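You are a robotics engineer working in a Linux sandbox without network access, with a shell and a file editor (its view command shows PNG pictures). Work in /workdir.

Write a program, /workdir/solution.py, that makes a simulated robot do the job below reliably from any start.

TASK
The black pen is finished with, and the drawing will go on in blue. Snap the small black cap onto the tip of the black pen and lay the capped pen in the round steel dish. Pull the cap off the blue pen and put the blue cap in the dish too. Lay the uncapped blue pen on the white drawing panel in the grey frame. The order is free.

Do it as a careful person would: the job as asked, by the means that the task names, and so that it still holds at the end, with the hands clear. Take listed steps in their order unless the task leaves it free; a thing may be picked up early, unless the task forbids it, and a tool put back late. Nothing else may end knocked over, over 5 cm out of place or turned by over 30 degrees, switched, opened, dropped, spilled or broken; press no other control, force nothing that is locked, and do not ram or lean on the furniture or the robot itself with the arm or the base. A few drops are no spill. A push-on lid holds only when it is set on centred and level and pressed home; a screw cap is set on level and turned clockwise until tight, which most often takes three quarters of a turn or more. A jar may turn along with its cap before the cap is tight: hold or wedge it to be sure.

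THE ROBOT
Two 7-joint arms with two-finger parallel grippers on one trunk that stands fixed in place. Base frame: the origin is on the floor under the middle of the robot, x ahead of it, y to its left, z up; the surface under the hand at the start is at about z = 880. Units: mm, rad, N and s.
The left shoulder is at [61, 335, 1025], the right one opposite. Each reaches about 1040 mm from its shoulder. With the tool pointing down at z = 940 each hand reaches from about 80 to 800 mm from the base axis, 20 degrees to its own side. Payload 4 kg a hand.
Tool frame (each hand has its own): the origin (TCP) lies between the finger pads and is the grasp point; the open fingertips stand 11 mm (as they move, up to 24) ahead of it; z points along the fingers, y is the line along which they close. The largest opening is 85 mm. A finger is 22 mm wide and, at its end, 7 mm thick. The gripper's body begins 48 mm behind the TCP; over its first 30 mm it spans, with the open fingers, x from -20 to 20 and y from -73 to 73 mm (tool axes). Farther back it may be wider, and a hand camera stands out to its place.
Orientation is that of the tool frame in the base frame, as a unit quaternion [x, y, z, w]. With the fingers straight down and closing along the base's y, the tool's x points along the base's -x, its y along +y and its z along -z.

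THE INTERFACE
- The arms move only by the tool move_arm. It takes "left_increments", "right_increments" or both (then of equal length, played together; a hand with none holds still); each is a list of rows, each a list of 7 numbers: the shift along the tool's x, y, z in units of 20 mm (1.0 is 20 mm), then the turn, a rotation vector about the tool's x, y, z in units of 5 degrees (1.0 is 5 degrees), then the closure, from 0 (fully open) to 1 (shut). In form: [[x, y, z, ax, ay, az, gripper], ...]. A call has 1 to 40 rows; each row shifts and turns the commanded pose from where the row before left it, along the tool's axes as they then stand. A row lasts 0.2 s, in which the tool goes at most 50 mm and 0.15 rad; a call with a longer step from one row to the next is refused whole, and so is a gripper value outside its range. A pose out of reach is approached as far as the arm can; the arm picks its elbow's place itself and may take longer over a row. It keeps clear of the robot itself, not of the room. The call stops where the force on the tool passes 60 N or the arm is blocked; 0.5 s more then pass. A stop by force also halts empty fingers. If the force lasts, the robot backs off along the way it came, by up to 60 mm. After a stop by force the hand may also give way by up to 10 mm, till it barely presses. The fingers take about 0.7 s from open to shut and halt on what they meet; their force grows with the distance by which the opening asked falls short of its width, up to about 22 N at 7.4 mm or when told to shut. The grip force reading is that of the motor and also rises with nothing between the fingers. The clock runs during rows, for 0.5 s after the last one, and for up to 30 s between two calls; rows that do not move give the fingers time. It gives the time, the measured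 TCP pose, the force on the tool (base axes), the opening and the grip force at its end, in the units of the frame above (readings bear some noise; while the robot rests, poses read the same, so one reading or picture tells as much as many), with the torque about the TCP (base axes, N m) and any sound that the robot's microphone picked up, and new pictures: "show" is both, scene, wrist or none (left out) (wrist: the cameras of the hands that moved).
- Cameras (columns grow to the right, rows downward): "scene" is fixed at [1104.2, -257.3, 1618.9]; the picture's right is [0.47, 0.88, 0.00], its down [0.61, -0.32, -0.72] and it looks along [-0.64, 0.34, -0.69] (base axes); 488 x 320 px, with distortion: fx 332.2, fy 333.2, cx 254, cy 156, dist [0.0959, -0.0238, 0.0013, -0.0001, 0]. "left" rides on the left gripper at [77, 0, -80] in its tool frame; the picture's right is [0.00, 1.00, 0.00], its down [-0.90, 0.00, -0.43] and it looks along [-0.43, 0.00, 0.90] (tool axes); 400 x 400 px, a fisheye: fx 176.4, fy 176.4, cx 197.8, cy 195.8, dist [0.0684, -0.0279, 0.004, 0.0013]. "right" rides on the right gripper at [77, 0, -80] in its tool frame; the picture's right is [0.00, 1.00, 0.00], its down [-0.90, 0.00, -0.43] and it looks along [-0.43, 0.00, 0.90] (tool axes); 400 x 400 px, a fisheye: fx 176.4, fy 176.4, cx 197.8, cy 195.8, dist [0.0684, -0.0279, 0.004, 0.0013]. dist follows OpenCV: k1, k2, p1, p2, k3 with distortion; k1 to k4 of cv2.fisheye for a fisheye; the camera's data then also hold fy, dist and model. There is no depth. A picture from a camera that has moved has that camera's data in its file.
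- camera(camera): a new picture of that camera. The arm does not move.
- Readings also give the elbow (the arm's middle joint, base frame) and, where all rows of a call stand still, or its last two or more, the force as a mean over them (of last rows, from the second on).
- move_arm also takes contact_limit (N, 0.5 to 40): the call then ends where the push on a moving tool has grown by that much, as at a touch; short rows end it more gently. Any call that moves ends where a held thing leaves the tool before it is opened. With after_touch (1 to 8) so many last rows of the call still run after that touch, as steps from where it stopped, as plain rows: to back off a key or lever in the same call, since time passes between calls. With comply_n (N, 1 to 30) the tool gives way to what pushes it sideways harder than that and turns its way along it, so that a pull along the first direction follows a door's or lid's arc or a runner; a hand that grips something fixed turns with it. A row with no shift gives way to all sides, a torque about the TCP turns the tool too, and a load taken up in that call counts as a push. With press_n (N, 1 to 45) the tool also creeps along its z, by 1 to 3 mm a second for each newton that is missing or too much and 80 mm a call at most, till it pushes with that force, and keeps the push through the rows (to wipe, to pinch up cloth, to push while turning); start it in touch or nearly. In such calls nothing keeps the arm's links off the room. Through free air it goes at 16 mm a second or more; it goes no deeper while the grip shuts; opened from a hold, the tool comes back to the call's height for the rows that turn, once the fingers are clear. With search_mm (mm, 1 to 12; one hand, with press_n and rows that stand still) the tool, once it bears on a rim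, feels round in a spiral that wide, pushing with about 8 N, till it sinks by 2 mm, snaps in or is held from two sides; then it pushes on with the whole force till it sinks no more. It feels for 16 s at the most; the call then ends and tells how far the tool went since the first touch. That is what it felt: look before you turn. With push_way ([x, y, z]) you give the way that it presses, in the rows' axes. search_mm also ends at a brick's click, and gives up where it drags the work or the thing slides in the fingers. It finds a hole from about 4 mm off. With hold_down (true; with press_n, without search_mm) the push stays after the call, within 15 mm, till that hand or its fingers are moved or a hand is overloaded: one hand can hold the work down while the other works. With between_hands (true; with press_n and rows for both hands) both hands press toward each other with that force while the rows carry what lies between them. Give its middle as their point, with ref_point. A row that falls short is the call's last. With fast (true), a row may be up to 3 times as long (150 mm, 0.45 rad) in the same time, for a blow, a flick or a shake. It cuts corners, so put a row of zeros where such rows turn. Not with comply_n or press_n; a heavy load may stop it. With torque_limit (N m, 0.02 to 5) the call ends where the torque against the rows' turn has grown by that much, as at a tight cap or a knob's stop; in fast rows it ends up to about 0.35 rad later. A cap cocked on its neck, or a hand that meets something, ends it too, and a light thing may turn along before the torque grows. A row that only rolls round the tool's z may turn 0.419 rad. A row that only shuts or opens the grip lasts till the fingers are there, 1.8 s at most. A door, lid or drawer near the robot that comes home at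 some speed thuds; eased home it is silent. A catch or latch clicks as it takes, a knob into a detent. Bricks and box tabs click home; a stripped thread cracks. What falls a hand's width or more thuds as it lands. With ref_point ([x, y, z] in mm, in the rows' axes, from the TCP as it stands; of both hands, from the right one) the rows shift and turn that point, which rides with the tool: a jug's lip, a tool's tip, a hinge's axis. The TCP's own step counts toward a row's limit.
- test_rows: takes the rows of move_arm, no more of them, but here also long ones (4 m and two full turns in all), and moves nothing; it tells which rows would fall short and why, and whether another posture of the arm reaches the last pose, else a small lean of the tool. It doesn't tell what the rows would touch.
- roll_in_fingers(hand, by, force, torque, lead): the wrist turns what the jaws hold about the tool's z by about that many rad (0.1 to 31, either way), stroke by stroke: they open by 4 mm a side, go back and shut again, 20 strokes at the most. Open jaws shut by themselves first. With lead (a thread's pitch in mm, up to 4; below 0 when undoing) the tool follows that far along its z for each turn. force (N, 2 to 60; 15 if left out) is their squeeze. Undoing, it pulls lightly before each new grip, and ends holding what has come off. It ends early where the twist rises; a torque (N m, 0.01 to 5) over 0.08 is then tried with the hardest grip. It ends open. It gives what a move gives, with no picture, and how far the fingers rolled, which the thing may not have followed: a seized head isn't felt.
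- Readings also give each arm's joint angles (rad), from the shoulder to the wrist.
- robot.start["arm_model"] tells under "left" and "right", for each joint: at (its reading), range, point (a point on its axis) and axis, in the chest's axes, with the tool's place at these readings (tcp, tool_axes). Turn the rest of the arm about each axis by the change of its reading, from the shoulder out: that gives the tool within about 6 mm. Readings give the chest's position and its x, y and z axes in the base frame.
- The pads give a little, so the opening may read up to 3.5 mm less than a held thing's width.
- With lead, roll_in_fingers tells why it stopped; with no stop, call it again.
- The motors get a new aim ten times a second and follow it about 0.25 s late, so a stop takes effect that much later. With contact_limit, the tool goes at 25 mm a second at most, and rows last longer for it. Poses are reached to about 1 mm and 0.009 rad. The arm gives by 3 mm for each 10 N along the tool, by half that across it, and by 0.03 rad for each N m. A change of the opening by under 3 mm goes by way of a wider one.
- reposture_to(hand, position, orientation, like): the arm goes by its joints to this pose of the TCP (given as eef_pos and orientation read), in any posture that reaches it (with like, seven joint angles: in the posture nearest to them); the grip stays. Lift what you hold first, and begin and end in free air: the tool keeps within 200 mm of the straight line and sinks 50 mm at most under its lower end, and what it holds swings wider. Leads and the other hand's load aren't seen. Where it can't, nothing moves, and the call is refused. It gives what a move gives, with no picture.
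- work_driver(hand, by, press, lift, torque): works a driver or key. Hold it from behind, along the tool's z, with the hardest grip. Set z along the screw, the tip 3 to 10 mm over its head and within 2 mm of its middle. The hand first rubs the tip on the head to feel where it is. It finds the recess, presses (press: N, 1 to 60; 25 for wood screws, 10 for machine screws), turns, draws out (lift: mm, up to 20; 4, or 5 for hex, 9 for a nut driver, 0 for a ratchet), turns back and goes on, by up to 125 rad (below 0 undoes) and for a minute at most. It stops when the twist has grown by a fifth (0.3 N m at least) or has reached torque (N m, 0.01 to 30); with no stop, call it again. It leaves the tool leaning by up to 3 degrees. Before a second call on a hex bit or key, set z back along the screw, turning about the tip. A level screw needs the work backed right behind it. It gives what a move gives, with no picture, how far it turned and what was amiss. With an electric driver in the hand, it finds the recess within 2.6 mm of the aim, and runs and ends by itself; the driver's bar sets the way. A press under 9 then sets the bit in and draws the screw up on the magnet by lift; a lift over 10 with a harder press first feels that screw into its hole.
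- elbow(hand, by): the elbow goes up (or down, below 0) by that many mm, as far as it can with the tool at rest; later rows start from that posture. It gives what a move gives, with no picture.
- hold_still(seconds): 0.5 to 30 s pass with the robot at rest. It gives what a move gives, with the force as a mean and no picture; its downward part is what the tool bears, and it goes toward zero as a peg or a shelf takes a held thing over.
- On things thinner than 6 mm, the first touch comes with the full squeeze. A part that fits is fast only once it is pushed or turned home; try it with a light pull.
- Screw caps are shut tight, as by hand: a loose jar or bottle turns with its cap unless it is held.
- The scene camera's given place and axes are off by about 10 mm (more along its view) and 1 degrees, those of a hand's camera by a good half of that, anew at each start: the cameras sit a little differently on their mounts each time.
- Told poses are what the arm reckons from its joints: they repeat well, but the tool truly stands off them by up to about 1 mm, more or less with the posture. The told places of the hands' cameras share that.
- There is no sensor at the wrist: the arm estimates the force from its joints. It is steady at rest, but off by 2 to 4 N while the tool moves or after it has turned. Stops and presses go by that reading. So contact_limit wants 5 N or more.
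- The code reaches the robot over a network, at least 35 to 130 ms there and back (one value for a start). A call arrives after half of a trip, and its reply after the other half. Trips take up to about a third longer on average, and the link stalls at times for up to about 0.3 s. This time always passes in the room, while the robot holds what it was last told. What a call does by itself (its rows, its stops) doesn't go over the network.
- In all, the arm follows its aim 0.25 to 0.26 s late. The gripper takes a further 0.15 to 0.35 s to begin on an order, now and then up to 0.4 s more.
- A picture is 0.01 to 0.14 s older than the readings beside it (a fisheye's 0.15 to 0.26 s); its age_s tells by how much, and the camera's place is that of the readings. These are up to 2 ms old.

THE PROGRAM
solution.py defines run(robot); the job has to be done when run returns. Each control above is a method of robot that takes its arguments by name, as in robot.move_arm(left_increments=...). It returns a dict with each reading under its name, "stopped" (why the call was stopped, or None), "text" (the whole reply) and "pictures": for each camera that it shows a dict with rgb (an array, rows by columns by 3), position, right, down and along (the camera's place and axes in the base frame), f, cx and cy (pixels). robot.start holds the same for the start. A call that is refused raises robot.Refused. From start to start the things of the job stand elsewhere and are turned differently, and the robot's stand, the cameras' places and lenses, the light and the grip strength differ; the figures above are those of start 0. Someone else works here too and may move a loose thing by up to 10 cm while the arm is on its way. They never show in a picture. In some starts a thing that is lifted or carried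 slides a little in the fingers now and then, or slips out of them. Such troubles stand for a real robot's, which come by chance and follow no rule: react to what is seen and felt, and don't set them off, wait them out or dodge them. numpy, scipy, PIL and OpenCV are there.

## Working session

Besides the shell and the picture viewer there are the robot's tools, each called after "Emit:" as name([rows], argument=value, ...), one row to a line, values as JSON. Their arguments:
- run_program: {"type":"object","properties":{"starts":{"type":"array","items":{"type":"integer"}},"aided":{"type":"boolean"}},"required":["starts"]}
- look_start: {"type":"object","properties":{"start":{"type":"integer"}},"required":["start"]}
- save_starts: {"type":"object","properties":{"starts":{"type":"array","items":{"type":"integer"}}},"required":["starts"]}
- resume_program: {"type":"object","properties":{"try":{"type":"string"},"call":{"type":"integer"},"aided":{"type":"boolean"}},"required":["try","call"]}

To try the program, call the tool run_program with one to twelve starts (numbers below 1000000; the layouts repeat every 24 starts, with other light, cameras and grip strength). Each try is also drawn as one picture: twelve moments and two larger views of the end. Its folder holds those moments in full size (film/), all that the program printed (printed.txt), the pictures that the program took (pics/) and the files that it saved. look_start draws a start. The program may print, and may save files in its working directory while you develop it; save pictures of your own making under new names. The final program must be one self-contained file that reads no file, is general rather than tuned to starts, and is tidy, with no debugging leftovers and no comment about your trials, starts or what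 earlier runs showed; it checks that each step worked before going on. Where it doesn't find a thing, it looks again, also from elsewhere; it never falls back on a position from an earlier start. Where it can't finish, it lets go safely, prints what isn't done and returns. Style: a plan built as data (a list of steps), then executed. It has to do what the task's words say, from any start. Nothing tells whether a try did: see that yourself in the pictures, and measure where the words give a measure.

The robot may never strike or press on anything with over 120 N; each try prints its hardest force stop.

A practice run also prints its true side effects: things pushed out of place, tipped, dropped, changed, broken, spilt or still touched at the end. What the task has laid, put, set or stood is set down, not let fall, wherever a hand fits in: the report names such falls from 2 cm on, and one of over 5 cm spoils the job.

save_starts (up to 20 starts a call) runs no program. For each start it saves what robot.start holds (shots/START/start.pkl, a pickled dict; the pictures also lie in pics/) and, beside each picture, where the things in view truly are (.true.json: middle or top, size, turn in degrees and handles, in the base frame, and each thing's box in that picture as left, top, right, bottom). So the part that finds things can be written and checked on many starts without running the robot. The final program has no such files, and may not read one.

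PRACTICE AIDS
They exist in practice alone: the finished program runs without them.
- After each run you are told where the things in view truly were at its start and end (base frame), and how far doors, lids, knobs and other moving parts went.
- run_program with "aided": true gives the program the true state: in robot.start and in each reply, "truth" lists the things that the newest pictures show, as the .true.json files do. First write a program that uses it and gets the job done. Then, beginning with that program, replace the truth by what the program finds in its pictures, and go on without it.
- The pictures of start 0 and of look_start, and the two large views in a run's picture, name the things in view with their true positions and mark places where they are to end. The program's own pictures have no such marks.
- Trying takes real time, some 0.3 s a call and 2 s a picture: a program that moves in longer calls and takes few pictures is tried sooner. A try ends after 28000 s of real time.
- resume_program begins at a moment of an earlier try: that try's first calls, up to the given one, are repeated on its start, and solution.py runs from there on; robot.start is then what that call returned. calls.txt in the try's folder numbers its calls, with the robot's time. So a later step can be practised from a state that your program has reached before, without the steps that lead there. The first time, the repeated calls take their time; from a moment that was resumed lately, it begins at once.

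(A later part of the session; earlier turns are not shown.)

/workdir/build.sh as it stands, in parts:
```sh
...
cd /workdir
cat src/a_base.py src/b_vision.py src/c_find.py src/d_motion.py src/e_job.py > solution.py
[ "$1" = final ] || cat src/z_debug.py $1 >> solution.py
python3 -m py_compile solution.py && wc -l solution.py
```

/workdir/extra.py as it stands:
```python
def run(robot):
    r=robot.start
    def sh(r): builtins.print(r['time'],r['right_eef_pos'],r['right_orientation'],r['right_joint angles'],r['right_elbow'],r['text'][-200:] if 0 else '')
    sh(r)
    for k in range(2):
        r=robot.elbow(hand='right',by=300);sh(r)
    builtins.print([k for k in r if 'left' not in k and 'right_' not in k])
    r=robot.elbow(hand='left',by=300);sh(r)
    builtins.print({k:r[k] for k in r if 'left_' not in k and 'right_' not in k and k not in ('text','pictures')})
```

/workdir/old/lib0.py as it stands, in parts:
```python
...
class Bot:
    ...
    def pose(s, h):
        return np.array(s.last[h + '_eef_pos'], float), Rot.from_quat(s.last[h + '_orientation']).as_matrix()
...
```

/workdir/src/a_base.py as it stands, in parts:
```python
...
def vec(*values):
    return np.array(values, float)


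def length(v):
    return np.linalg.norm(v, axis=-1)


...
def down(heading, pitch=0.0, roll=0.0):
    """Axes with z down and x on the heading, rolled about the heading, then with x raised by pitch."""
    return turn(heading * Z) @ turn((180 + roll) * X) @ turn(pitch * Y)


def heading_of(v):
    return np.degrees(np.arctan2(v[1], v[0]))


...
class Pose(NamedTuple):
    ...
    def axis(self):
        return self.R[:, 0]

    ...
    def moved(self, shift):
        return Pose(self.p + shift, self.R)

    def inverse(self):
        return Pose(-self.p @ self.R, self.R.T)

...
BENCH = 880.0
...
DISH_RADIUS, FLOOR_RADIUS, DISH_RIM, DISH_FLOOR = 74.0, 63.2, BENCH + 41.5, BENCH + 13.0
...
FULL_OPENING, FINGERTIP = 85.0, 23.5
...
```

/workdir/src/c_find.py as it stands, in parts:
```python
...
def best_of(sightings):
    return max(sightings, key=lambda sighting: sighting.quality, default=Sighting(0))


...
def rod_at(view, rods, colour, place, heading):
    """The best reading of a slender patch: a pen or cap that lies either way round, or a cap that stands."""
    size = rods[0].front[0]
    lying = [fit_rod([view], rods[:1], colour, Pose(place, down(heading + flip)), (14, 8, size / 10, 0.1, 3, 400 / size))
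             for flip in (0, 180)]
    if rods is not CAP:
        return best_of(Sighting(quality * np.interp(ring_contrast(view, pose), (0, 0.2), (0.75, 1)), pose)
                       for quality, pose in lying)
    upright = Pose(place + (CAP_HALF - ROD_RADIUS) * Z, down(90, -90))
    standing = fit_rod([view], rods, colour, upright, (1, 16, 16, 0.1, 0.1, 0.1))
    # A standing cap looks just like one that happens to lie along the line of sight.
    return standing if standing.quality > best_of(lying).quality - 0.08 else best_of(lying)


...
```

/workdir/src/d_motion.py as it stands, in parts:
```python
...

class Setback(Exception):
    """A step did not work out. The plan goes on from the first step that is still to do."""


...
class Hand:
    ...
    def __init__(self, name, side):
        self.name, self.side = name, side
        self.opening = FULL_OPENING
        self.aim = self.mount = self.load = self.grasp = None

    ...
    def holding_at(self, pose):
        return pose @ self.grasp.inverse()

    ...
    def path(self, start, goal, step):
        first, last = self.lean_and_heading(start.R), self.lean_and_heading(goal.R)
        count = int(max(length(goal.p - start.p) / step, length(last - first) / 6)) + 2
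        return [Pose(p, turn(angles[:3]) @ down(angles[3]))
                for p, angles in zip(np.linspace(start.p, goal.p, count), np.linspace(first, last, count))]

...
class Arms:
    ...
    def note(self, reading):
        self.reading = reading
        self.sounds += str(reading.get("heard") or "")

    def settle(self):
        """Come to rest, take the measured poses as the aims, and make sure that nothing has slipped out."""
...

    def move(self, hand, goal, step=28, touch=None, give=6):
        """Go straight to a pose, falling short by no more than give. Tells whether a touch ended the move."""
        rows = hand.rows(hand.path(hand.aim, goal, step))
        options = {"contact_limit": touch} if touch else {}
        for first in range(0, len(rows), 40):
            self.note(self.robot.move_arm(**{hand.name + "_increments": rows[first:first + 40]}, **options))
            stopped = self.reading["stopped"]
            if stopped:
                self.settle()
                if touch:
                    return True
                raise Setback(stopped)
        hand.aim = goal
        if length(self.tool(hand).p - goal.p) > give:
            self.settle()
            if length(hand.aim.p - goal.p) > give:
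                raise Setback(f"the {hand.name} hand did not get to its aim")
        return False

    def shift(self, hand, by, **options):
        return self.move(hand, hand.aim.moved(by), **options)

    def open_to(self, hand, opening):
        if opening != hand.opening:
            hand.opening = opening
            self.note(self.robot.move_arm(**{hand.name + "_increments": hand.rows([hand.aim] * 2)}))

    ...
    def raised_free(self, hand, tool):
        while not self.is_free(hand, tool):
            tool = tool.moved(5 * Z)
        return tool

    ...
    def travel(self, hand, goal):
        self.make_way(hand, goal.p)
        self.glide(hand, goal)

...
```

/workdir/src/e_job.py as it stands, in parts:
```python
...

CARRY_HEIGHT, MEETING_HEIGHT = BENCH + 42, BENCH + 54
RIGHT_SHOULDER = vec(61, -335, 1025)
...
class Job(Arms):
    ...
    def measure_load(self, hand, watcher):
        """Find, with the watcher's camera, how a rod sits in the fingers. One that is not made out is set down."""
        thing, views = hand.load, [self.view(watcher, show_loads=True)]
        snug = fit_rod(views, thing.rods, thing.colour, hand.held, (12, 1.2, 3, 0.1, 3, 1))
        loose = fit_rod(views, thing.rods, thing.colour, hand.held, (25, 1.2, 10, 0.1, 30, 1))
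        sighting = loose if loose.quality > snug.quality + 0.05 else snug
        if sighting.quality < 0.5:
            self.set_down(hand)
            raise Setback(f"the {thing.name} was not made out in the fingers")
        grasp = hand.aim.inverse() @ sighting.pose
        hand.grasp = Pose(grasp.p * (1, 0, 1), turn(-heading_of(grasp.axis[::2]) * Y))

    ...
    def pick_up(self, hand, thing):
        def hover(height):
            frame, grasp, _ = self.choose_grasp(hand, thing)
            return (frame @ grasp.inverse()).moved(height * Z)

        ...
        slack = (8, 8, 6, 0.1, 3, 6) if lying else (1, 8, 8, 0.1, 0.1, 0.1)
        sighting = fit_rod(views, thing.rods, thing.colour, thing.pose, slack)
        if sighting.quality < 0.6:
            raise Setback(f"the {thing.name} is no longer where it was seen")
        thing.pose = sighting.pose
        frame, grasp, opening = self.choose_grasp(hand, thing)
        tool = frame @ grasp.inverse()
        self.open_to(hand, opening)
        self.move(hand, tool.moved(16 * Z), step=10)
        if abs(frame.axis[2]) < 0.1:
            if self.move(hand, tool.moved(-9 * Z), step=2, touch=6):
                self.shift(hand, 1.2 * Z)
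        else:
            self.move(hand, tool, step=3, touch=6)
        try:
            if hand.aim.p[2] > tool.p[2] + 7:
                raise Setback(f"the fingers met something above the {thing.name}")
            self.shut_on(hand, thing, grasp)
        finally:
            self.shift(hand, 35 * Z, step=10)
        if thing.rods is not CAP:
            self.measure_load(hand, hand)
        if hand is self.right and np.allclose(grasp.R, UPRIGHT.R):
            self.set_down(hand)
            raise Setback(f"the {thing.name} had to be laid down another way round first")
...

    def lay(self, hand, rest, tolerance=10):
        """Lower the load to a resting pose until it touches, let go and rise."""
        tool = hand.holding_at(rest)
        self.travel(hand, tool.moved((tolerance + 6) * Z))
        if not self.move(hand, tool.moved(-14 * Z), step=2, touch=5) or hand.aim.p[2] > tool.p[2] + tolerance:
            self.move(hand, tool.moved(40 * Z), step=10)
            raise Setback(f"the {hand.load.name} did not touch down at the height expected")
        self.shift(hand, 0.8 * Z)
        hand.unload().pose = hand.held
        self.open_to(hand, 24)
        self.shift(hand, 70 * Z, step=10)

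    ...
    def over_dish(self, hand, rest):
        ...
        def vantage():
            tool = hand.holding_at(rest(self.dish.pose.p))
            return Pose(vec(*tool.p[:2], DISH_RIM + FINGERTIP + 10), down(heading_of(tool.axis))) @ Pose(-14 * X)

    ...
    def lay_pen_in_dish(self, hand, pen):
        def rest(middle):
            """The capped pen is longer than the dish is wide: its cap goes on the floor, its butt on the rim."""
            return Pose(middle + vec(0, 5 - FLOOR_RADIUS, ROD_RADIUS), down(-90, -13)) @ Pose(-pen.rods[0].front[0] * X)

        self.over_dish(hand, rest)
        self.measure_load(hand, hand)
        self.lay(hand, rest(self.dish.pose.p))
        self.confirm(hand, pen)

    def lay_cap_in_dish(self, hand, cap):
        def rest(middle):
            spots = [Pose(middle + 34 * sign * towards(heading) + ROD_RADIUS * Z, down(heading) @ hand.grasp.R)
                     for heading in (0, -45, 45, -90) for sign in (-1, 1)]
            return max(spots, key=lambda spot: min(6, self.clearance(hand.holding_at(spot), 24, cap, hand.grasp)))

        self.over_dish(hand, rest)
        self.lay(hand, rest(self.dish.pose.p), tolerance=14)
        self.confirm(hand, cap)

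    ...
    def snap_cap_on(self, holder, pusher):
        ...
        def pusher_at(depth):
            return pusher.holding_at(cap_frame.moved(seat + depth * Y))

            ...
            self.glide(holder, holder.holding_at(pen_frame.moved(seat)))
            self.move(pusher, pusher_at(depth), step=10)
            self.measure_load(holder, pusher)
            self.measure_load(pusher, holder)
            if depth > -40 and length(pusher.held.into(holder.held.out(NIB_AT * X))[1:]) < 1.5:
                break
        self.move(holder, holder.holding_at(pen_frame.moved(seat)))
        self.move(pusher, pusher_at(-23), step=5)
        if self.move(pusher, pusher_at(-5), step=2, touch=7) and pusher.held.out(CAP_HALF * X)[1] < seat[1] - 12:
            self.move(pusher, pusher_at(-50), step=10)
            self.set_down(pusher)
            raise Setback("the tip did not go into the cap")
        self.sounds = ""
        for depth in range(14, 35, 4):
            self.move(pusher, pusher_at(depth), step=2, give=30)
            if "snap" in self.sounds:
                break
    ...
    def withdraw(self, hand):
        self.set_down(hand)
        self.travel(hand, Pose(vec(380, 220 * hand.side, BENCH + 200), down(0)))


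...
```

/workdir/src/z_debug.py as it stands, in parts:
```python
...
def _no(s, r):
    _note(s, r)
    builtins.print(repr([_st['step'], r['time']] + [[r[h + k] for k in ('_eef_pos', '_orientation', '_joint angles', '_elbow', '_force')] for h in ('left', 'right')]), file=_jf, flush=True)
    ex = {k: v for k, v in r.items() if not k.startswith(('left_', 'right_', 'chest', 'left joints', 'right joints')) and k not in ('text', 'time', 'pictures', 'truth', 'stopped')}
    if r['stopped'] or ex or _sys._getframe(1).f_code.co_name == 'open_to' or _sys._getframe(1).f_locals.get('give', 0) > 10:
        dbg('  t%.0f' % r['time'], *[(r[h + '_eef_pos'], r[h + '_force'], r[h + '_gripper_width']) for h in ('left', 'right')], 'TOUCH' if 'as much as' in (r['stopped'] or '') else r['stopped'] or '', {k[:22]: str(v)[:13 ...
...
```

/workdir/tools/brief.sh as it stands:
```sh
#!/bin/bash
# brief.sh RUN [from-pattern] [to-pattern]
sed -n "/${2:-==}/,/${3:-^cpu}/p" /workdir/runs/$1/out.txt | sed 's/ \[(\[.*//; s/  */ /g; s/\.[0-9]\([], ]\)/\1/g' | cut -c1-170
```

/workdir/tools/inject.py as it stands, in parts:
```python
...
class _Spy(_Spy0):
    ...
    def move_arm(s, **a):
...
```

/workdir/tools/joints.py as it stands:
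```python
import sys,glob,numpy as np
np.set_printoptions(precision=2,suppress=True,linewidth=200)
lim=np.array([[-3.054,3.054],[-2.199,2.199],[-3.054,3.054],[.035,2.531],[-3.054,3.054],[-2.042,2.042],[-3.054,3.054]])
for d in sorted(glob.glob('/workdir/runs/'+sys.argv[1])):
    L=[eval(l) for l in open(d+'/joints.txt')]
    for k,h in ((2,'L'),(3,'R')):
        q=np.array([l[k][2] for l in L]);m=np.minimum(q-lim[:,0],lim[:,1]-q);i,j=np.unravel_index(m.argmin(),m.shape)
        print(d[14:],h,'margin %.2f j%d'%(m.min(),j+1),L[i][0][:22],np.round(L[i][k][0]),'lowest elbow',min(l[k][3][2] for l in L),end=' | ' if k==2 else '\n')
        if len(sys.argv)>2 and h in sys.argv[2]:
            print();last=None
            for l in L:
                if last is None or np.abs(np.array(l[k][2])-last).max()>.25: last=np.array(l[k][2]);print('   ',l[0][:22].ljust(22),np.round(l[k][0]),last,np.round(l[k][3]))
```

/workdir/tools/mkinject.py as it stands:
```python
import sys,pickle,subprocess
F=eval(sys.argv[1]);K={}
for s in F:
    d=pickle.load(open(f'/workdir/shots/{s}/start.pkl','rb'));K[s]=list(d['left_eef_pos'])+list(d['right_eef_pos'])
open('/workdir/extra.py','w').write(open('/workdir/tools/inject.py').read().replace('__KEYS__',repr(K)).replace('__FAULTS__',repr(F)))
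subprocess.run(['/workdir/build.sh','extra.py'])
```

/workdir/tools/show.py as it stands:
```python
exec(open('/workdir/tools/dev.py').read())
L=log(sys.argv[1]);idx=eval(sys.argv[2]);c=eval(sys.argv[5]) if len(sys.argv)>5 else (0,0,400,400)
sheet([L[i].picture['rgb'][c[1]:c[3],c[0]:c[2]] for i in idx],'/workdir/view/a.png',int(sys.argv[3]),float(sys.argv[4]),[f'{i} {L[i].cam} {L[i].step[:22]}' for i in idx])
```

```bash
cd /workdir && python3 - <<'E'
p='src/c_find.py';s=open(p).read()
s=s.replace("standing.quality > best_of(lying).quality - 0.08 else","standing.quality > min(0.87, best_of(lying).quality) else");open(p,'w').write(s)

p='src/d_motion.py';s=open(p).read()
s=s.replace('''class Setback(Exception):''','''EASY_POSTURE = [0, 0.2, 0, 1.6, 0, 1.3, 0]


class Setback(Exception):''')
s=s.replace('''        self.opening = FULL_OPENING
        self.aim = self''','''        self.home = Pose(vec(380, 220 * side, BENCH + 200), down(0))
        self.opening = FULL_OPENING
        self.aim = self''')
old=s[s.index("    def move(self"):s.index("    def shift(self")]
new='''    def play(self, hand, poses, **options):
        """Lead a hand through poses. Tells why it was stopped, if it was."""
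        rows = hand.rows(poses)
        for first in range(0, len(rows), 40):
            self.note(self.robot.move_arm(**{hand.name + "_increments": rows[first:first + 40]}, **options))
            if stopped := self.reading["stopped"]:
                self.settle()
                return stopped
        hand.aim = poses[-1]
        return None

    def feel(self, hand, goal, force):
        """Creep towards a pose. Tells whether the hand touched something on the way."""
        return bool(self.play(hand, hand.path(hand.aim, goal, 2), contact_limit=force))

    def move(self, hand, goal, step=28, give=6):
        """Go straight to a pose, falling short by no more than give."""
        if stopped := self.play(hand, hand.path(hand.aim, goal, step)):
            raise Setback(stopped)
        if length(self.tool(hand).p - goal.p) > give:
            self.settle()
            if length(hand.aim.p - goal.p) > give:
                self.unwind(hand)
                raise Setback(f"the {hand.name} hand did not get to its aim")

    def unwind(self, hand):
        """Lift a hand into free air and bring its arm back to the middle of its joints' ranges."""
        self.play(hand, hand.path(hand.aim, Pose(vec(*hand.aim.p[:2], hand.home.p[2]), hand.aim.R), 20))
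        self.note(self.robot.reposture_to(hand=hand.name, position=hand.home.p.tolist(), like=EASY_POSTURE,
                                          orientation=Rotation.from_matrix(hand.home.R).as_quat().tolist()))
        self.settle()

'''
s=s.replace(old,new)
s=s.replace("        return self.move(hand, hand.aim.moved(by), **options)","        self.move(hand, hand.aim.moved(by), **options)")
s=s.replace('''            self.note(self.robot.move_arm(**{hand.name + "_increments": hand.rows([hand.aim] * 2)}))''','''            self.play(hand, [hand.aim] * 2)''')
open(p,'w').write(s)

p='src/e_job.py';s=open(p).read()
s=s.replace("snug.quality + 0.05","snug.quality + 0.1")
s=s.replace("CARRY_HEIGHT, MEETING_HEIGHT = BENCH + 42, BENCH + 54","MEETING_HEIGHT = BENCH + 54")
s=s.replace("            return (frame @ grasp.inverse()).moved(height * Z)","            return self.raised_free(hand, (frame @ grasp.inverse()).moved(height * Z))")
old=s[s.index("        self.move(hand, tool.moved(16 * Z), step=10)"):s.index("        try:\n            if hand.aim.p[2] > tool.p[2] + 7")]
new='''        self.move(hand, Pose(vec(*tool.p[:2], hand.aim.p[2]), tool.R), step=10)
        if self.feel(hand, tool.moved(-9 * Z) if abs(frame.axis[2]) < 0.1 else tool, 6):
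            self.shift(hand, 1.2 * Z)
'''
s=s.replace(old,new)
old=s[s.index("    def lay(self"):s.index("        self.shift(hand, 0.8 * Z)")]
new='''    def lay(self, hand, rest, tolerance=16):
        """Lower the load to a resting pose until it touches, let go and rise."""
        tool = hand.holding_at(rest)
        self.travel(hand, self.raised_free(hand, tool.moved((tolerance + 6) * Z)))
        if not self.feel(hand, tool.moved(-14 * Z), 5) or hand.aim.p[2] > tool.p[2] + tolerance:
            self.shift(hand, 40 * Z, step=10)
            raise Setback(f"the {hand.load.name} did not touch down at the height expected")
'''
s=s.replace(old,new)
s=s.replace("self.lay(hand, rest(self.dish.pose.p), tolerance=14)","self.lay(hand, rest(self.dish.pose.p))")
s=s.replace("""            return Pose(vec(*tool.p[:2], DISH_RIM + FINGERTIP + 10), down(heading_of(tool.axis))) @ Pose(-14 * X)""",
"""            above = Pose(vec(*tool.p[:2], DISH_RIM + FINGERTIP + 10), down(heading_of(tool.axis)))
            return self.raised_free(hand, above @ Pose(-14 * X))""")
s=s.replace("if self.move(pusher, pusher_at(-5), step=2, touch=7) and","if self.feel(pusher, pusher_at(-5), 7) and")
s=s.replace("        self.travel(hand, Pose(vec(380, 220 * hand.side, BENCH + 200), down(0)))","        self.travel(hand, hand.home)")
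open(p,'w').write(s)
p='src/z_debug.py';s=open(p).read()
s=s.replace("_sys._getframe(1).f_code.co_name == 'open_to' or _sys._getframe(1).f_locals.get('give', 0) > 10","_sys._getframe(2).f_code.co_name == 'open_to' or _sys._getframe(2).f_locals.get('give', 0) > 10")
open(p,'w').write(s)
E
grep -n "touch=" src/*.py
python3 tools/mkinject.py "{1:[('lay the black pen','left',2,0.97)], 6:[('lay the blue cap','left',2,0.97)], 9:[('lay the blue pen','right',2,0.4)], 21:[('snap','right',2,0.7)], 23:[('snap','right',1,(3,1.5,18)),('snap','left',1,(-9,2,-14)),('pull','right',1,(8,-2,12)),('lay the black','left',1,(-8,0,10)),('lay the blue pen','right',1,(-8,1,-12)),('lay the blue cap','left',1,(3,1,20))], 12:[('snap','left',1,0.9)]}"
```

```text
1213 solution.py
```

Emit:
run_program(starts=[1,6,9,21,23,12], aided=true)

```text
start 1: the program ran to its end; ended at 693 s after 480 calls; force stops 0; side effects: none; picture: runs/020_start1/film.png
truly, at the start (base frame, mm): pen middle [458.0, 100.0, 885.0], turned -90.0 degrees; steel parts dish middle [306.0, 217.0, 901.0], turned -108.0 degrees; pen middle [458.0, -150.0, 886.0], turned -90.0 degrees; white drawing panel top [698.0, 174.0, 885.0], turned -90.0 degrees; pen cap middle [521.0, -151.0, 885.0], turned -90.0 degrees; pen cap middle [400.0, -31.0, 893.0], turned -90.0 degrees; wavy front clamp lever middle [590.0, 365.0, 894.0], turned to -0.0 degrees (shut 0.0, open 90.0); wavy contour stand middle [619.0, 396.0, 1019.0], turned -135.0 degrees; white drawing panel middle [698.0, 168.0, 884.0], turned -90.0 degrees; drawing frame middle [700.0, 175.0, 883.0], turned -90.0 degrees; pen cap middle [630.0, -373.0, 893.0], turned -70.0 degrees; wavy rear clamp lever middle [640.0, 415.0, 894.0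], turned to -0.0 degrees (shut 0.0, open 90.0); pen middle [709.0, 267.0, 894.0], turned 107.0 degrees; spiral front clamp lever middle [690.0, 415.0, 894.0], turned to -0.0 degrees (shut 0.0, open 90.0); spiral contour stand middle [719.0, 446.0, 1029.0], turned -135.0 degrees; ruler middle [572.0, -478.0, 882.0], turned -88.0 degrees
truly, at the end (base frame, mm): pen middle [310.0, 237.0, 916.0], turned 174.0 degrees; steel parts dish middle [306.0, 217.0, 901.0], turned -108.0 degrees; pen middle [701.0, 137.0, 890.0], turned -51.0 degrees; white drawing panel top [698.0, 174.0, 885.0], turned -90.0 degrees; pen cap middle [308.0, 176.0, 902.0], turned -176.0 degrees; pen cap middle [272.0, 219.0, 899.0], turned -90.0 degrees; wavy front clamp lever middle [590.0, 365.0, 894.0], turned to -0.0 degrees (shut 0.0, open 90.0); wavy contour stand middle [619.0, 396.0, 1019.0], turned -135.0 degrees; pen cap middle [630.0, -373.0, 893.0], turned -70.0 degrees; wavy rear clamp lever middle [640.0, 415.0, 894.0], turned to -0.0 degrees (shut 0.0, open 90.0); ruler middle [572.0, -478.0, 882.0], turned -88.0 degrees; white drawing panel middle [698.0, 167.0, 884.0], turned -90.0 degrees; drawing frame middle [700.0, 175.0, 883.0], turned -90.0 degrees; pen middle [709.0, 267.0, 894.0], turned 107.0 degrees; spiral front clamp lever middle [690.0, 415.0, 894.0], turned to -0.0 degrees (shut 0.0, open 90.0); spiral contour stand middle [719.0, 446.0, 1029.0], turned -135.0 degrees
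truly, parts that move: wavy front clamp lever turns from 0 (shut) to 90 (open) degrees: -0 at the start, -0 to -0 on the way, -0 at the end; wavy rear clamp lever turns from 0 (shut) to 90 (open) degrees: -0 at the start, -0 to -0 on the way, -0 at the end; spiral front clamp lever turns from 0 (shut) to 90 (open) degrees: -0 at the start, -0 to -0 on the way, -0 at the end; spiral rear clamp lever turns from 0 (shut) to 90 (open) degrees: -0 at the start, -0 to -0 on the way, -0 at the end; wand switch slides from 0 (shut) to 8 (open) mm: 0 at the start, 0 to 0 on the way, 0 at the end
lay the black pen in the dish: the black pen slipped out of the fingers
pick up the black pen: the black pen is not in sight
pick up the black pen: the black pen is not in sight
pick up the black pen: the black pen is not in sight
pick up the black pen: the black pen is no longer where it was seen
pick up the black pen: the black pen is not in sight
Not done: pick up the black pen; lay the black pen in the dish

start 6: the program ran to its end; ended at 241 s after 172 calls; force stops 0; side effects: none; picture: runs/020_start6/film.png
truly, at the start (base frame, mm): pen middle [508.0, -1.0, 885.0], turned -90.0 degrees; steel parts dish middle [521.0, 116.0, 901.0], turned 161.0 degrees; pen middle [508.0, -250.0, 886.0], turned -90.0 degrees; white drawing panel top [748.0, 74.0, 885.0], turned -90.0 degrees; pen cap middle [450.0, -131.0, 893.0], turned -90.0 degrees; pen cap middle [571.0, -251.0, 885.0], turned -90.0 degrees; wavy front clamp lever middle [641.0, 265.0, 894.0], turned to -0.0 degrees (shut 0.0, open 90.0); pen cap middle [680.0, -473.0, 893.0], turned -70.0 degrees; wavy contour stand middle [669.0, 296.0, 1019.0], turned -135.0 degrees
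truly, at the end (base frame, mm): pen middle [521.0, 131.0, 915.0], turned 168.0 degrees; steel parts dish middle [521.0, 116.0, 901.0], turned 161.0 degrees; pen middle [750.0, 37.0, 890.0], turned -59.0 degrees; white drawing panel top [748.0, 74.0, 885.0], turned -90.0 degrees; pen cap middle [493.0, 124.0, 900.0], turned -89.0 degrees; pen cap middle [520.0, 70.0, 902.0], turned -180.0 degrees; wavy front clamp lever middle [641.0, 265.0, 894.0], turned to -0.0 degrees (shut 0.0, open 90.0); wavy contour stand middle [669.0, 296.0, 1019.0], turned -135.0 degrees; wavy rear clamp lever middle [691.0, 315.0, 894.0], turned to -0.0 degrees (shut 0.0, open 90.0); spiral front clamp lever middle [741.0, 315.0, 894.0], turned to -0.0 degrees (shut 0.0, open 90.0); spiral contour stand middle [769.0, 346.0, 1029.0], turned -135.0 degrees; pen cap middle [680.0, -473.0, 893.0], turned -70.0 degrees; drawing frame middle [750.0, 75.0, 883.0], turned -90.0 degrees; white drawing panel middle [748.0, 67.0, 884.0], turned -90.0 degrees
truly, parts that move: wavy front clamp lever turns from 0 (shut) to 90 (open) degrees: -0 at the start, -0 to -0 on the way, -0 at the end; wavy rear clamp lever turns from 0 (shut) to 90 (open) degrees: -0 at the start, -0 to -0 on the way, -0 at the end; spiral front clamp lever turns from 0 (shut) to 90 (open) degrees: -0 at the start, -0 to -0 on the way, -0 at the end; spiral rear clamp lever turns from 0 (shut) to 90 (open) degrees: -0 at the start, -0 to -0 on the way, -0 at the end
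lay the blue cap in the dish: the blue cap slipped out of the fingers
The job is done.

start 9: the program ran to its end; ended at 210 s after 145 calls; force stops 0; side effects: none; picture: runs/020_start9/film.png
truly, at the start (base frame, mm): pen middle [558.0, 50.0, 885.0], turned -90.0 degrees; steel parts dish middle [558.0, 267.0, 901.0], turned 78.0 degrees; pen middle [558.0, -200.0, 886.0], turned -90.0 degrees; white drawing panel top [798.0, 124.0, 885.0], turned -90.0 degrees; pen cap middle [500.0, -81.0, 893.0], turned -90.0 degrees; pen cap middle [621.0, -201.0, 885.0], turned -90.0 degrees; wavy front clamp lever middle [690.0, 315.0, 894.0], turned to -0.0 degrees (shut 0.0, open 90.0); wavy contour stand middle [719.0, 346.0, 1019.0], turned -135.0 degrees; wavy rear clamp lever middle [740.0, 365.0, 894.0], turned to -0.0 degrees (shut 0.0, open 90.0); pen cap middle [730.0, -423.0, 893.0], turned -70.0 degrees
truly, at the end (base frame, mm): pen middle [558.0, 281.0, 915.0], turned 168.0 degrees; steel parts dish middle [558.0, 267.0, 901.0], turned 78.0 degrees; pen middle [752.0, 13.0, 893.0], turned 128.0 degrees; white drawing panel top [798.0, 124.0, 885.0], turned -90.0 degrees; white drawing panel middle [798.0, 118.0, 884.0], turned -90.0 degrees; drawing frame middle [800.0, 125.0, 883.0], turned -90.0 degrees; pen middle [809.0, 217.0, 894.0], turned 107.0 degrees; pen cap middle [523.0, 272.0, 899.0], turned -90.0 degrees; pen cap middle [558.0, 221.0, 902.0], turned 174.0 degrees; wavy front clamp lever middle [690.0, 315.0, 894.0], turned to -0.0 degrees (shut 0.0, open 90.0); wavy contour stand middle [719.0, 346.0, 1019.0], turned -135.0 degrees; spiral front clamp lever middle [790.0, 365.0, 894.0], turned to -0.0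 degrees (shut 0.0, open 90.0); wavy rear clamp lever middle [740.0, 365.0, 894.0], turned to -0.0 degrees (shut 0.0, open 90.0); spiral contour stand middle [819.0, 396.0, 1029.0], turned -135.0 degrees; spiral rear clamp lever middle [840.0, 415.0, 894.0], turned to -0.0 degrees (shut 0.0, open 90.0); calibration angle middle [1135.0, 199.0, 880.0], turned -90.0 degrees
truly, parts that move: wavy front clamp lever turns from 0 (shut) to 90 (open) degrees: -0 at the start, -0 to -0 on the way, -0 at the end; wavy rear clamp lever turns from 0 (shut) to 90 (open) degrees: -0 at the start, -0 to -0 on the way, -0 at the end; spiral front clamp lever turns from 0 (shut) to 90 (open) degrees: -0 at the start, -0 to -0 on the way, -0 at the end; spiral rear clamp lever turns from 0 (shut) to 90 (open) degrees: -0 at the start, -0 to -0 on the way, -0 at the end
lay the blue pen on the drawing panel: the blue pen slipped out of the fingers
7, in find
    self.sweep([thing], lookouts)
    ~~~~~~~~~~^^^^^^^^^^^^^^^^^^^
  File "solution.py", line 731, in sweep
    if missing and self.reaches(hand, lookout):
                   ~~~~~~~~~~~~^^^^^^^^^^^^^^^
  File "solution.py", line 605, in reaches
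    return "every row is in reach" in self.robot.test_rows(**{hand.name + "_increments": rows})
                                      ~~~~~~~~~~~~~~~~~~~~^^^^^^^^^^^^^^^^^^^^^^^^^^^^^^^^^^^^^
  File "solution.py", line 1172, in g
    if k == 'test_rows' and 'every row is in reach' not in out: dbg('  test:', out[:400])
                                                                               ~~~^^^^^^
KeyError: slice(None, 400, None)

start 21: the program ran to its end; ended at 320 s after 226 calls; force stops 0; side effects: none; picture: runs/020_start21/film.png
truly, at the start (base frame, mm): pen middle [458.0, -1.0, 885.0], turned -90.0 degrees; steel parts dish middle [438.0, 135.0, 901.0], turned 105.0 degrees; pen middle [458.0, -250.0, 886.0], turned -90.0 degrees; white drawing panel top [698.0, 74.0, 885.0], turned -90.0 degrees; pen cap middle [400.0, -131.0, 893.0], turned -90.0 degrees; pen cap middle [521.0, -251.0, 885.0], turned -90.0 degrees; wavy contour stand middle [619.0, 296.0, 1019.0], turned -135.0 degrees; wavy front clamp lever middle [591.0, 265.0, 894.0], turned to -0.0 degrees (shut 0.0, open 90.0); wavy rear clamp lever middle [641.0, 315.0, 894.0], turned to -0.0 degrees (shut 0.0, open 90.0); spiral contour stand middle [719.0, 346.0, 1029.0], turned -135.0 degrees; drawing frame middle [700.0, 75.0, 883.0], turned -90.0 degrees; white drawing panel middle [698.0, 67.0, 884.0], turned -90.0 degrees; spiral front clamp lever middle [691.0, 315.0, 894.0], turned to -0.0 degrees (shut 0.0, open 90.0); pen middle [709.0, 167.0, 894.0], turned 107.0 degrees; pen cap middle [630.0, -473.0, 893.0], turned -70.0 degrees; spiral rear clamp lever middle [741.0, 365.0, 894.0], turned to -0.0 degrees (shut 0.0, open 90.0)
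truly, at the end (base frame, mm): pen middle [438.0, 150.0, 916.0], turned -167.0 degrees; steel parts dish middle [438.0, 135.0, 901.0], turned 106.0 degrees; pen middle [702.0, 40.0, 890.0], turned -58.0 degrees; white drawing panel top [698.0, 74.0, 885.0], turned -90.0 degrees; pen cap middle [404.0, 138.0, 899.0], turned -90.0 degrees; pen cap middle [437.0, 89.0, 903.0], turned -162.0 degrees; wavy front clamp lever middle [591.0, 265.0, 894.0], turned to -0.0 degrees (shut 0.0, open 90.0); wavy contour stand middle [619.0, 296.0, 1019.0], turned -135.0 degrees; wavy rear clamp lever middle [641.0, 315.0, 894.0], turned to -0.0 degrees (shut 0.0, open 90.0); spiral contour stand middle [719.0, 346.0, 1029.0], turned -135.0 degrees; spiral front clamp lever middle [691.0, 315.0, 894.0], turned to -0.0 degrees (shut 0.0, open 90.0); pen cap middle [630.0, -473.0, 893.0], turned -70.0 degrees; drawing frame middle [700.0, 75.0, 883.0], turned -90.0 degrees; white drawing panel middle [698.0, 67.0, 884.0], turned -90.0 degrees; pen middle [709.0, 167.0, 894.0], turned 107.0 degrees; spiral rear clamp lever middle [741.0, 365.0, 894.0], turned to -0.0 degrees (shut 0.0, open 90.0)
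truly, parts that move: wavy front clamp lever turns from 0 (shut) to 90 (open) degrees: -0 at the start, -0 to -0 on the way, -0 at the end; wavy rear clamp lever turns from 0 (shut) to 90 (open) degrees: -0 at the start, -0 to -0 on the way, -0 at the end; spiral front clamp lever turns from 0 (shut) to 90 (open) degrees: -0 at the start, -0 to -0 on the way, -0 at the end; spiral rear clamp lever turns from 0 (shut) to 90 (open) degrees: -0 at the start, -0 to -0 on the way, -0 at the end
pick up the black pen: the black pen is no longer where it was seen
snap the black cap onto the black pen: the black cap slipped out of the fingers
The job is done.

start 23: the program ran to its end; ended at 237 s after 161 calls; force stops 0; side effects: none; picture: runs/020_start23/film.png
truly, at the start (base frame, mm): pen middle [459.0, 49.0, 885.0], turned -90.0 degrees; steel parts dish middle [314.0, 295.0, 901.0], turned -117.0 degrees; pen middle [458.0, -200.0, 886.0], turned -90.0 degrees; white drawing panel top [698.0, 124.0, 885.0], turned -90.0 degrees; pen cap middle [400.0, -81.0, 893.0], turned -90.0 degrees; pen cap middle [521.0, -201.0, 885.0], turned -90.0 degrees; wavy front clamp lever middle [591.0, 315.0, 894.0], turned to -0.0 degrees (shut 0.0, open 90.0); wavy contour stand middle [619.0, 346.0, 1019.0], turned -135.0 degrees; pen cap middle [630.0, -423.0, 893.0], turned -70.0 degrees; wavy rear clamp lever middle [641.0, 365.0, 894.0], turned to -0.0 degrees (shut 0.0, open 90.0); white drawing panel middle [698.0, 117.0, 884.0], turned -90.0 degrees; drawing frame middle [700.0, 125.0, 883.0], turned -90.0 degrees; spiral contour stand middle [719.0, 396.0, 1029.0], turned -135.0 degrees; pen middle [709.0, 217.0, 894.0], turned 107.0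 degrees; spiral front clamp lever middle [691.0, 365.0, 894.0], turned to -0.0 degrees (shut 0.0, open 90.0); ruler middle [572.0, -528.0, 882.0], turned -88.0 degrees
truly, at the end (base frame, mm): pen middle [314.0, 310.0, 915.0], turned 169.0 degrees; steel parts dish middle [314.0, 295.0, 901.0], turned -117.0 degrees; pen middle [695.0, 84.0, 890.0], turned -54.0 degrees; white drawing panel top [698.0, 124.0, 885.0], turned -90.0 degrees; pen cap middle [313.0, 249.0, 902.0], turned -180.0 degrees; pen cap middle [277.0, 297.0, 899.0], turned -90.0 degrees; wavy front clamp lever middle [591.0, 315.0, 894.0], turned to -0.0 degrees (shut 0.0, open 90.0); wavy contour stand middle [619.0, 346.0, 1019.0], turned -135.0 degrees; wavy rear clamp lever middle [641.0, 365.0, 894.0], turned to -0.0 degrees (shut 0.0, open 90.0); pen cap middle [630.0, -423.0, 893.0], turned -70.0 degrees; drawing frame middle [700.0, 125.0, 883.0], turned -90.0 degrees; white drawing panel middle [698.0, 117.0, 884.0], turned -90.0 degrees; spiral front clamp lever middle [691.0, 365.0, 894.0], turned to -0.0 degrees (shut 0.0, open 90.0); spiral contour stand middle [719.0, 396.0, 1029.0], turned -135.0 degrees; pen middle [709.0, 217.0, 894.0], turned 107.0 degrees; ruler middle [572.0, -528.0, 882.0], turned -88.0 degrees
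truly, parts that move: wavy front clamp lever turns from 0 (shut) to 90 (open) degrees: -0 at the start, -0 to -0 on the way, -0 at the end; wavy rear clamp lever turns from 0 (shut) to 90 (open) degrees: -0 at the start, -0 to -0 on the way, -0 at the end; spiral front clamp lever turns from 0 (shut) to 90 (open) degrees: -0 at the start, -0 to -0 on the way, -0 at the end; spiral rear clamp lever turns from 0 (shut) to 90 (open) degrees: -0 at the start, -0 to -0 on the way, -0 at the end
The job is done.

start 12: the program ran to its end; ended at 278 s after 194 calls; force stops 0; side effects: none; picture: runs/020_start12/film.png
truly, at the start (base frame, mm): pen middle [558.0, -1.0, 885.0], turned -90.0 degrees; steel parts dish middle [547.0, 200.0, 901.0], turned 108.0 degrees; pen middle [558.0, -250.0, 886.0], turned -90.0 degrees; white drawing panel top [798.0, 74.0, 885.0], turned -90.0 degrees; pen cap middle [500.0, -131.0, 893.0], turned -90.0 degrees; pen cap middle [621.0, -251.0, 885.0], turned -90.0 degrees; main switch middle [356.0, -220.0, 785.0], turned to 90.0 degrees (shut 0.0, open 90.0); light knob middle [355.0, -320.0, 785.0], turned to 90.0 degrees (shut 0.0, open 90.0)
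truly, at the end (base frame, mm): pen middle [547.0, 216.0, 916.0], turned -69.0 degrees; steel parts dish middle [547.0, 200.0, 901.0], turned 108.0 degrees; pen middle [802.0, 37.0, 890.0], turned -61.0 degrees; white drawing panel top [798.0, 74.0, 885.0], turned -90.0 degrees; pen cap middle [514.0, 203.0, 899.0], turned -90.0 degrees; pen cap middle [546.0, 155.0, 902.0], turned 180.0 degrees; wavy front clamp lever middle [691.0, 265.0, 894.0], turned to -0.0 degrees (shut 0.0, open 90.0); wavy contour stand middle [719.0, 296.0, 1019.0], turned -135.0 degrees; wavy rear clamp lever middle [741.0, 315.0, 894.0], turned to -0.0 degrees (shut 0.0, open 90.0)
truly, parts that move: main switch turns from 0 (shut) to 90 (open) degrees: 90 at the start, 90 to 90 on the way, 90 at the end; light knob turns from 0 (shut) to 90 (open) degrees: 90 at the start, 90 to 90 on the way, 90 at the end; wavy front clamp lever turns from 0 (shut) to 90 (open) degrees: -0 at the start, -0 to -0 on the way, -0 at the end; wavy rear clamp lever turns from 0 (shut) to 90 (open) degrees: -0 at the start, -0 to -0 on the way, -0 at the end; spiral front clamp lever turns from 0 (shut) to 90 (open) degrees: -0 at the start, -0 to -0 on the way, -0 at the end; spiral rear clamp lever turns from 0 (shut) to 90 (open) degrees: -0 at the start, -0 to -0 on the way, -0 at the end
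snap the black cap onto the black pen: the black pen slipped out of the fingers
The job is done.
```

```bash
cd /workdir && grep '!!' runs/020*/out.txt | cut -c1-130; python3 tools/joints.py '020*'
```

```text
runs/020_start1/out.txt:!! drop ['lay the black pen', 'left', 0, 0.97] [308.2, 231.1, 962.7]
runs/020_start12/out.txt:!! drop ['snap', 'left', 0, 0.9] [476.4, 15.6, 946.5]
runs/020_start21/out.txt:!! drop ['snap', 'right', 0, 0.7] [390.2, -118.4, 939.4]
runs/020_start23/out.txt:!! belief upset ['snap', 'right', 0, (3, 1.5, 18)]
runs/020_start23/out.txt:!! belief upset ['snap', 'left', 0, (-9, 2, -14)]
runs/020_start23/out.txt:!! belief upset ['lay the black', 'left', 0, (-8, 0, 10)]
runs/020_start23/out.txt:!! belief upset ['pull', 'right', 0, (8, -2, 12)]
runs/020_start23/out.txt:!! belief upset ['lay the blue cap', 'left', 0, (3, 1, 20)]
runs/020_start23/out.txt:!! belief upset ['lay the blue pen', 'right', 0, (-8, 1, -12)]
runs/020_start6/out.txt:!! drop ['lay the blue cap', 'left', 0, 0.97] [480.8, 116.0, 938.5]
runs/020_start9/out.txt:!! drop ['lay the blue pen', 'right', 0, 0.4] [724.0, 44.2, 945.9]
020_start1 L margin 0.24 j6 withdraw the left hand [ 380.  220. 1080.] lowest elbow 1245.8 | 020_start1 R margin 0.23 j4 pick up the blue pen [ 452. -150.  905.] lowest elbow 1122.0
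020_start12 L margin 0.42 j4 pull the cap off the b [467.  33. 947.] lowest elbow 1317.1 | 020_start12 R margin 0.33 j6 pull the cap off the b [ 495. -172.  950.] lowest elbow 1191.9
020_start21 L margin 0.33 j4 pull the cap off the b [372.  34. 947.] lowest elbow 1368.9 | 020_start21 R margin 0.04 j4 pick up the black cap [318. -62. 907.] lowest elbow 1147.0
020_start23 L margin 0.16 j4 lay the blue cap in th [271. 295. 918.] lowest elbow 1377.0 | 020_start23 R margin 0.13 j4 pick up the blue pen [ 450. -200.  905.] lowest elbow 1251.0
020_start6 L margin 0.37 j4 pull the cap off the b [421.  33. 947.] lowest elbow 1346.0 | 020_start6 R margin 0.19 j4 pick up the blue pen [ 502. -250.  906.] lowest elbow 1230.9
020_start9 L margin 0.44 j4 pull the cap off the b [467.  32. 947.] lowest elbow 1331.9 | 020_start9 R margin 0.32 j6 pull the cap off the b [ 496. -172.  950.] lowest elbow 1173.8
```

```bash
cd /workdir && sed -i "s/dbg('  test:', out\[:400\])/dbg('  test:', out['text'][:300])/; s/'every row is in reach' not in out:/'every row is in reach' not in out['text']:/" src/z_debug.py; sed -n '/== pick up the black pen/,/== snap/p' runs/020_start21/out.txt | grep -E 'view|rod|>>' | cut -c1-110 | head -9; tools/brief.sh 020_start21 'drop' '== lay the black' | grep -v '^ t.*) *$' | grep -v grasp | head -50;  tools/brief.sh 020_start1 'drop' | head -14; python3 tools/show.py 020_start1 "[15,16,17,18]" 4 1
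```

```text
 view 5 left [459.8   1.5 957.9] call 38 [([458, -1, 885], -90, 90), ([458, -250, 886], -90, 90), ([409, -277,
    find_rod 0.94 [457.8  -0.4 885.4] h-0.3 t-0.0
    find_rod 0.25 [480.   56.8 916.1] h60.1 t-0.5
 view 6 left [457.9  -0.4 928.7] call 42 [([393, 35, 886], -91, 90), ([458, -250, 886], -90, 90), ([409, -278,
    fit_rod 0.00 [458.1  -0.4 885.6] h-0.3 t-0.0
>> pick up the black pen: the black pen is no longer where it was seen
 view 7 left [457.8  -0.  959.3] call 46 [([393, 35, 886], -91, 90), ([458, -250, 886], -90, 90), ([409, -278,
    find_rod 0.23 [588.3   1.  888.6] h-88.9 t0.2
    find_rod 0.19 [504.2 154.6 917.8] h-87.4 t0.7
!! drop ['snap', 'right', 0, 0] [390, -118, 939]
>> snap the black cap onto the black pen: the black cap slipped out of the fingers
== pick up the black cap t113 call 78
 view 13 right [ 335. -86 1030] call 86
 find_rod 0.95 [321 -50 885] h64 t0.1
 find_rod 0.60 [372 135 906] h-177 t-90.0
 view 14 right [317. -60. 961] call 90
 find_rod 0.82 [322 -51 885] h61 t0.1
 view 15 right [348 58 930] call 94
 fit_rod 0.95 [320 -52. 885] h62 t0.1
 end_brightness 0.056668416
 view 16 right [ 238 -142 930. ] call 97
 fit_rod 0.91 [322 -50. 885] h62 t0.1
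 end_brightness 0.3921984
 view 17 right [317 -60 930] call 101
 fit_rod 0.93 [323 -52. 884] h65 t0.1
 t161 ([410, 338, 941], [0, -0, -0], 10.8) ([318, -61, 907], [-1, 0, 1], 28.1) TOUCH 
== snap the black cap onto the black pen t165 call 108
 view 18 right [ 399 -136 949. ] call 115
 fit_rod 0.87 [385 -19 934] h-90 t0.1
 fit_rod 0.87 [385 -19 934] h-90 t0.1
 view 19 left [371 -21 948] call 117
 fit_rod 0.88 [ 383 -125 932] h90 t-0.2
 fit_rod 0.88 [ 383 -125 932] h90 t-0.2
 view 20 right [ 401. -125 950. ] call 121
 fit_rod 0.85 [385 -20 933] h-90 t-0.2
 fit_rod 0.85 [385 -20 933] h-90 t-0.2
 view 21 left [370 -23 947] call 123
 fit_rod 0.96 [ 384 -114 933] h89 t0.3
 fit_rod 0.96 [ 384 -114 933] h89 t0.6
 t190 ([371, -16, 947], [-2, 15, -1], 10.8) ([403, -87, 949], [1, -14, -0], 12.4) {'heard': 'snap'}
 view 22 left [370 -24 948] call 133
 fit_rod 0.96 [384 -22. 934] h-89 t-1.1
 fit_rod 0.55 [383 -21 933] h-91 t-1.0
== lay the black pen in the dish t195 call 133
!! drop ['lay the black pen', 'left', 0, 0.97] [308, 231, 962]
 t134 ([307, 226, 943], [0, 1, 1], 0.0) ([389, -204, 939], [-0, 1, 0], 34.9) TOUCH 
>> lay the black pen in the dish: the black pen slipped out of the fingers
== pick up the black pen t135 call 83
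 t137 ([307, 226, 943], [0, 0, 0], 28.0) ([389, -204, 939], [-0, 1, 0], 34.9) 
 view 15 left [ 257 234. 1030] call 88
 find_rod 0.49 [232 91 886] h-90 t-0.1
 find_rod 0.68 [310 235 909] h89 t0.1
 view 16 left [ 299 199 1049] call 92
 find_rod 0.45 [299 264 881] h-86 t1.0
 find_rod 0.63 [310 243 917. ] h-87 t-0.5
 view 17 left [ 400 269. 1089] call 96
 find_rod 0.69 [287 288 886] h-81 t-0.0
 find_rod 0.78 [312 238 916] h97 t-0.2
```

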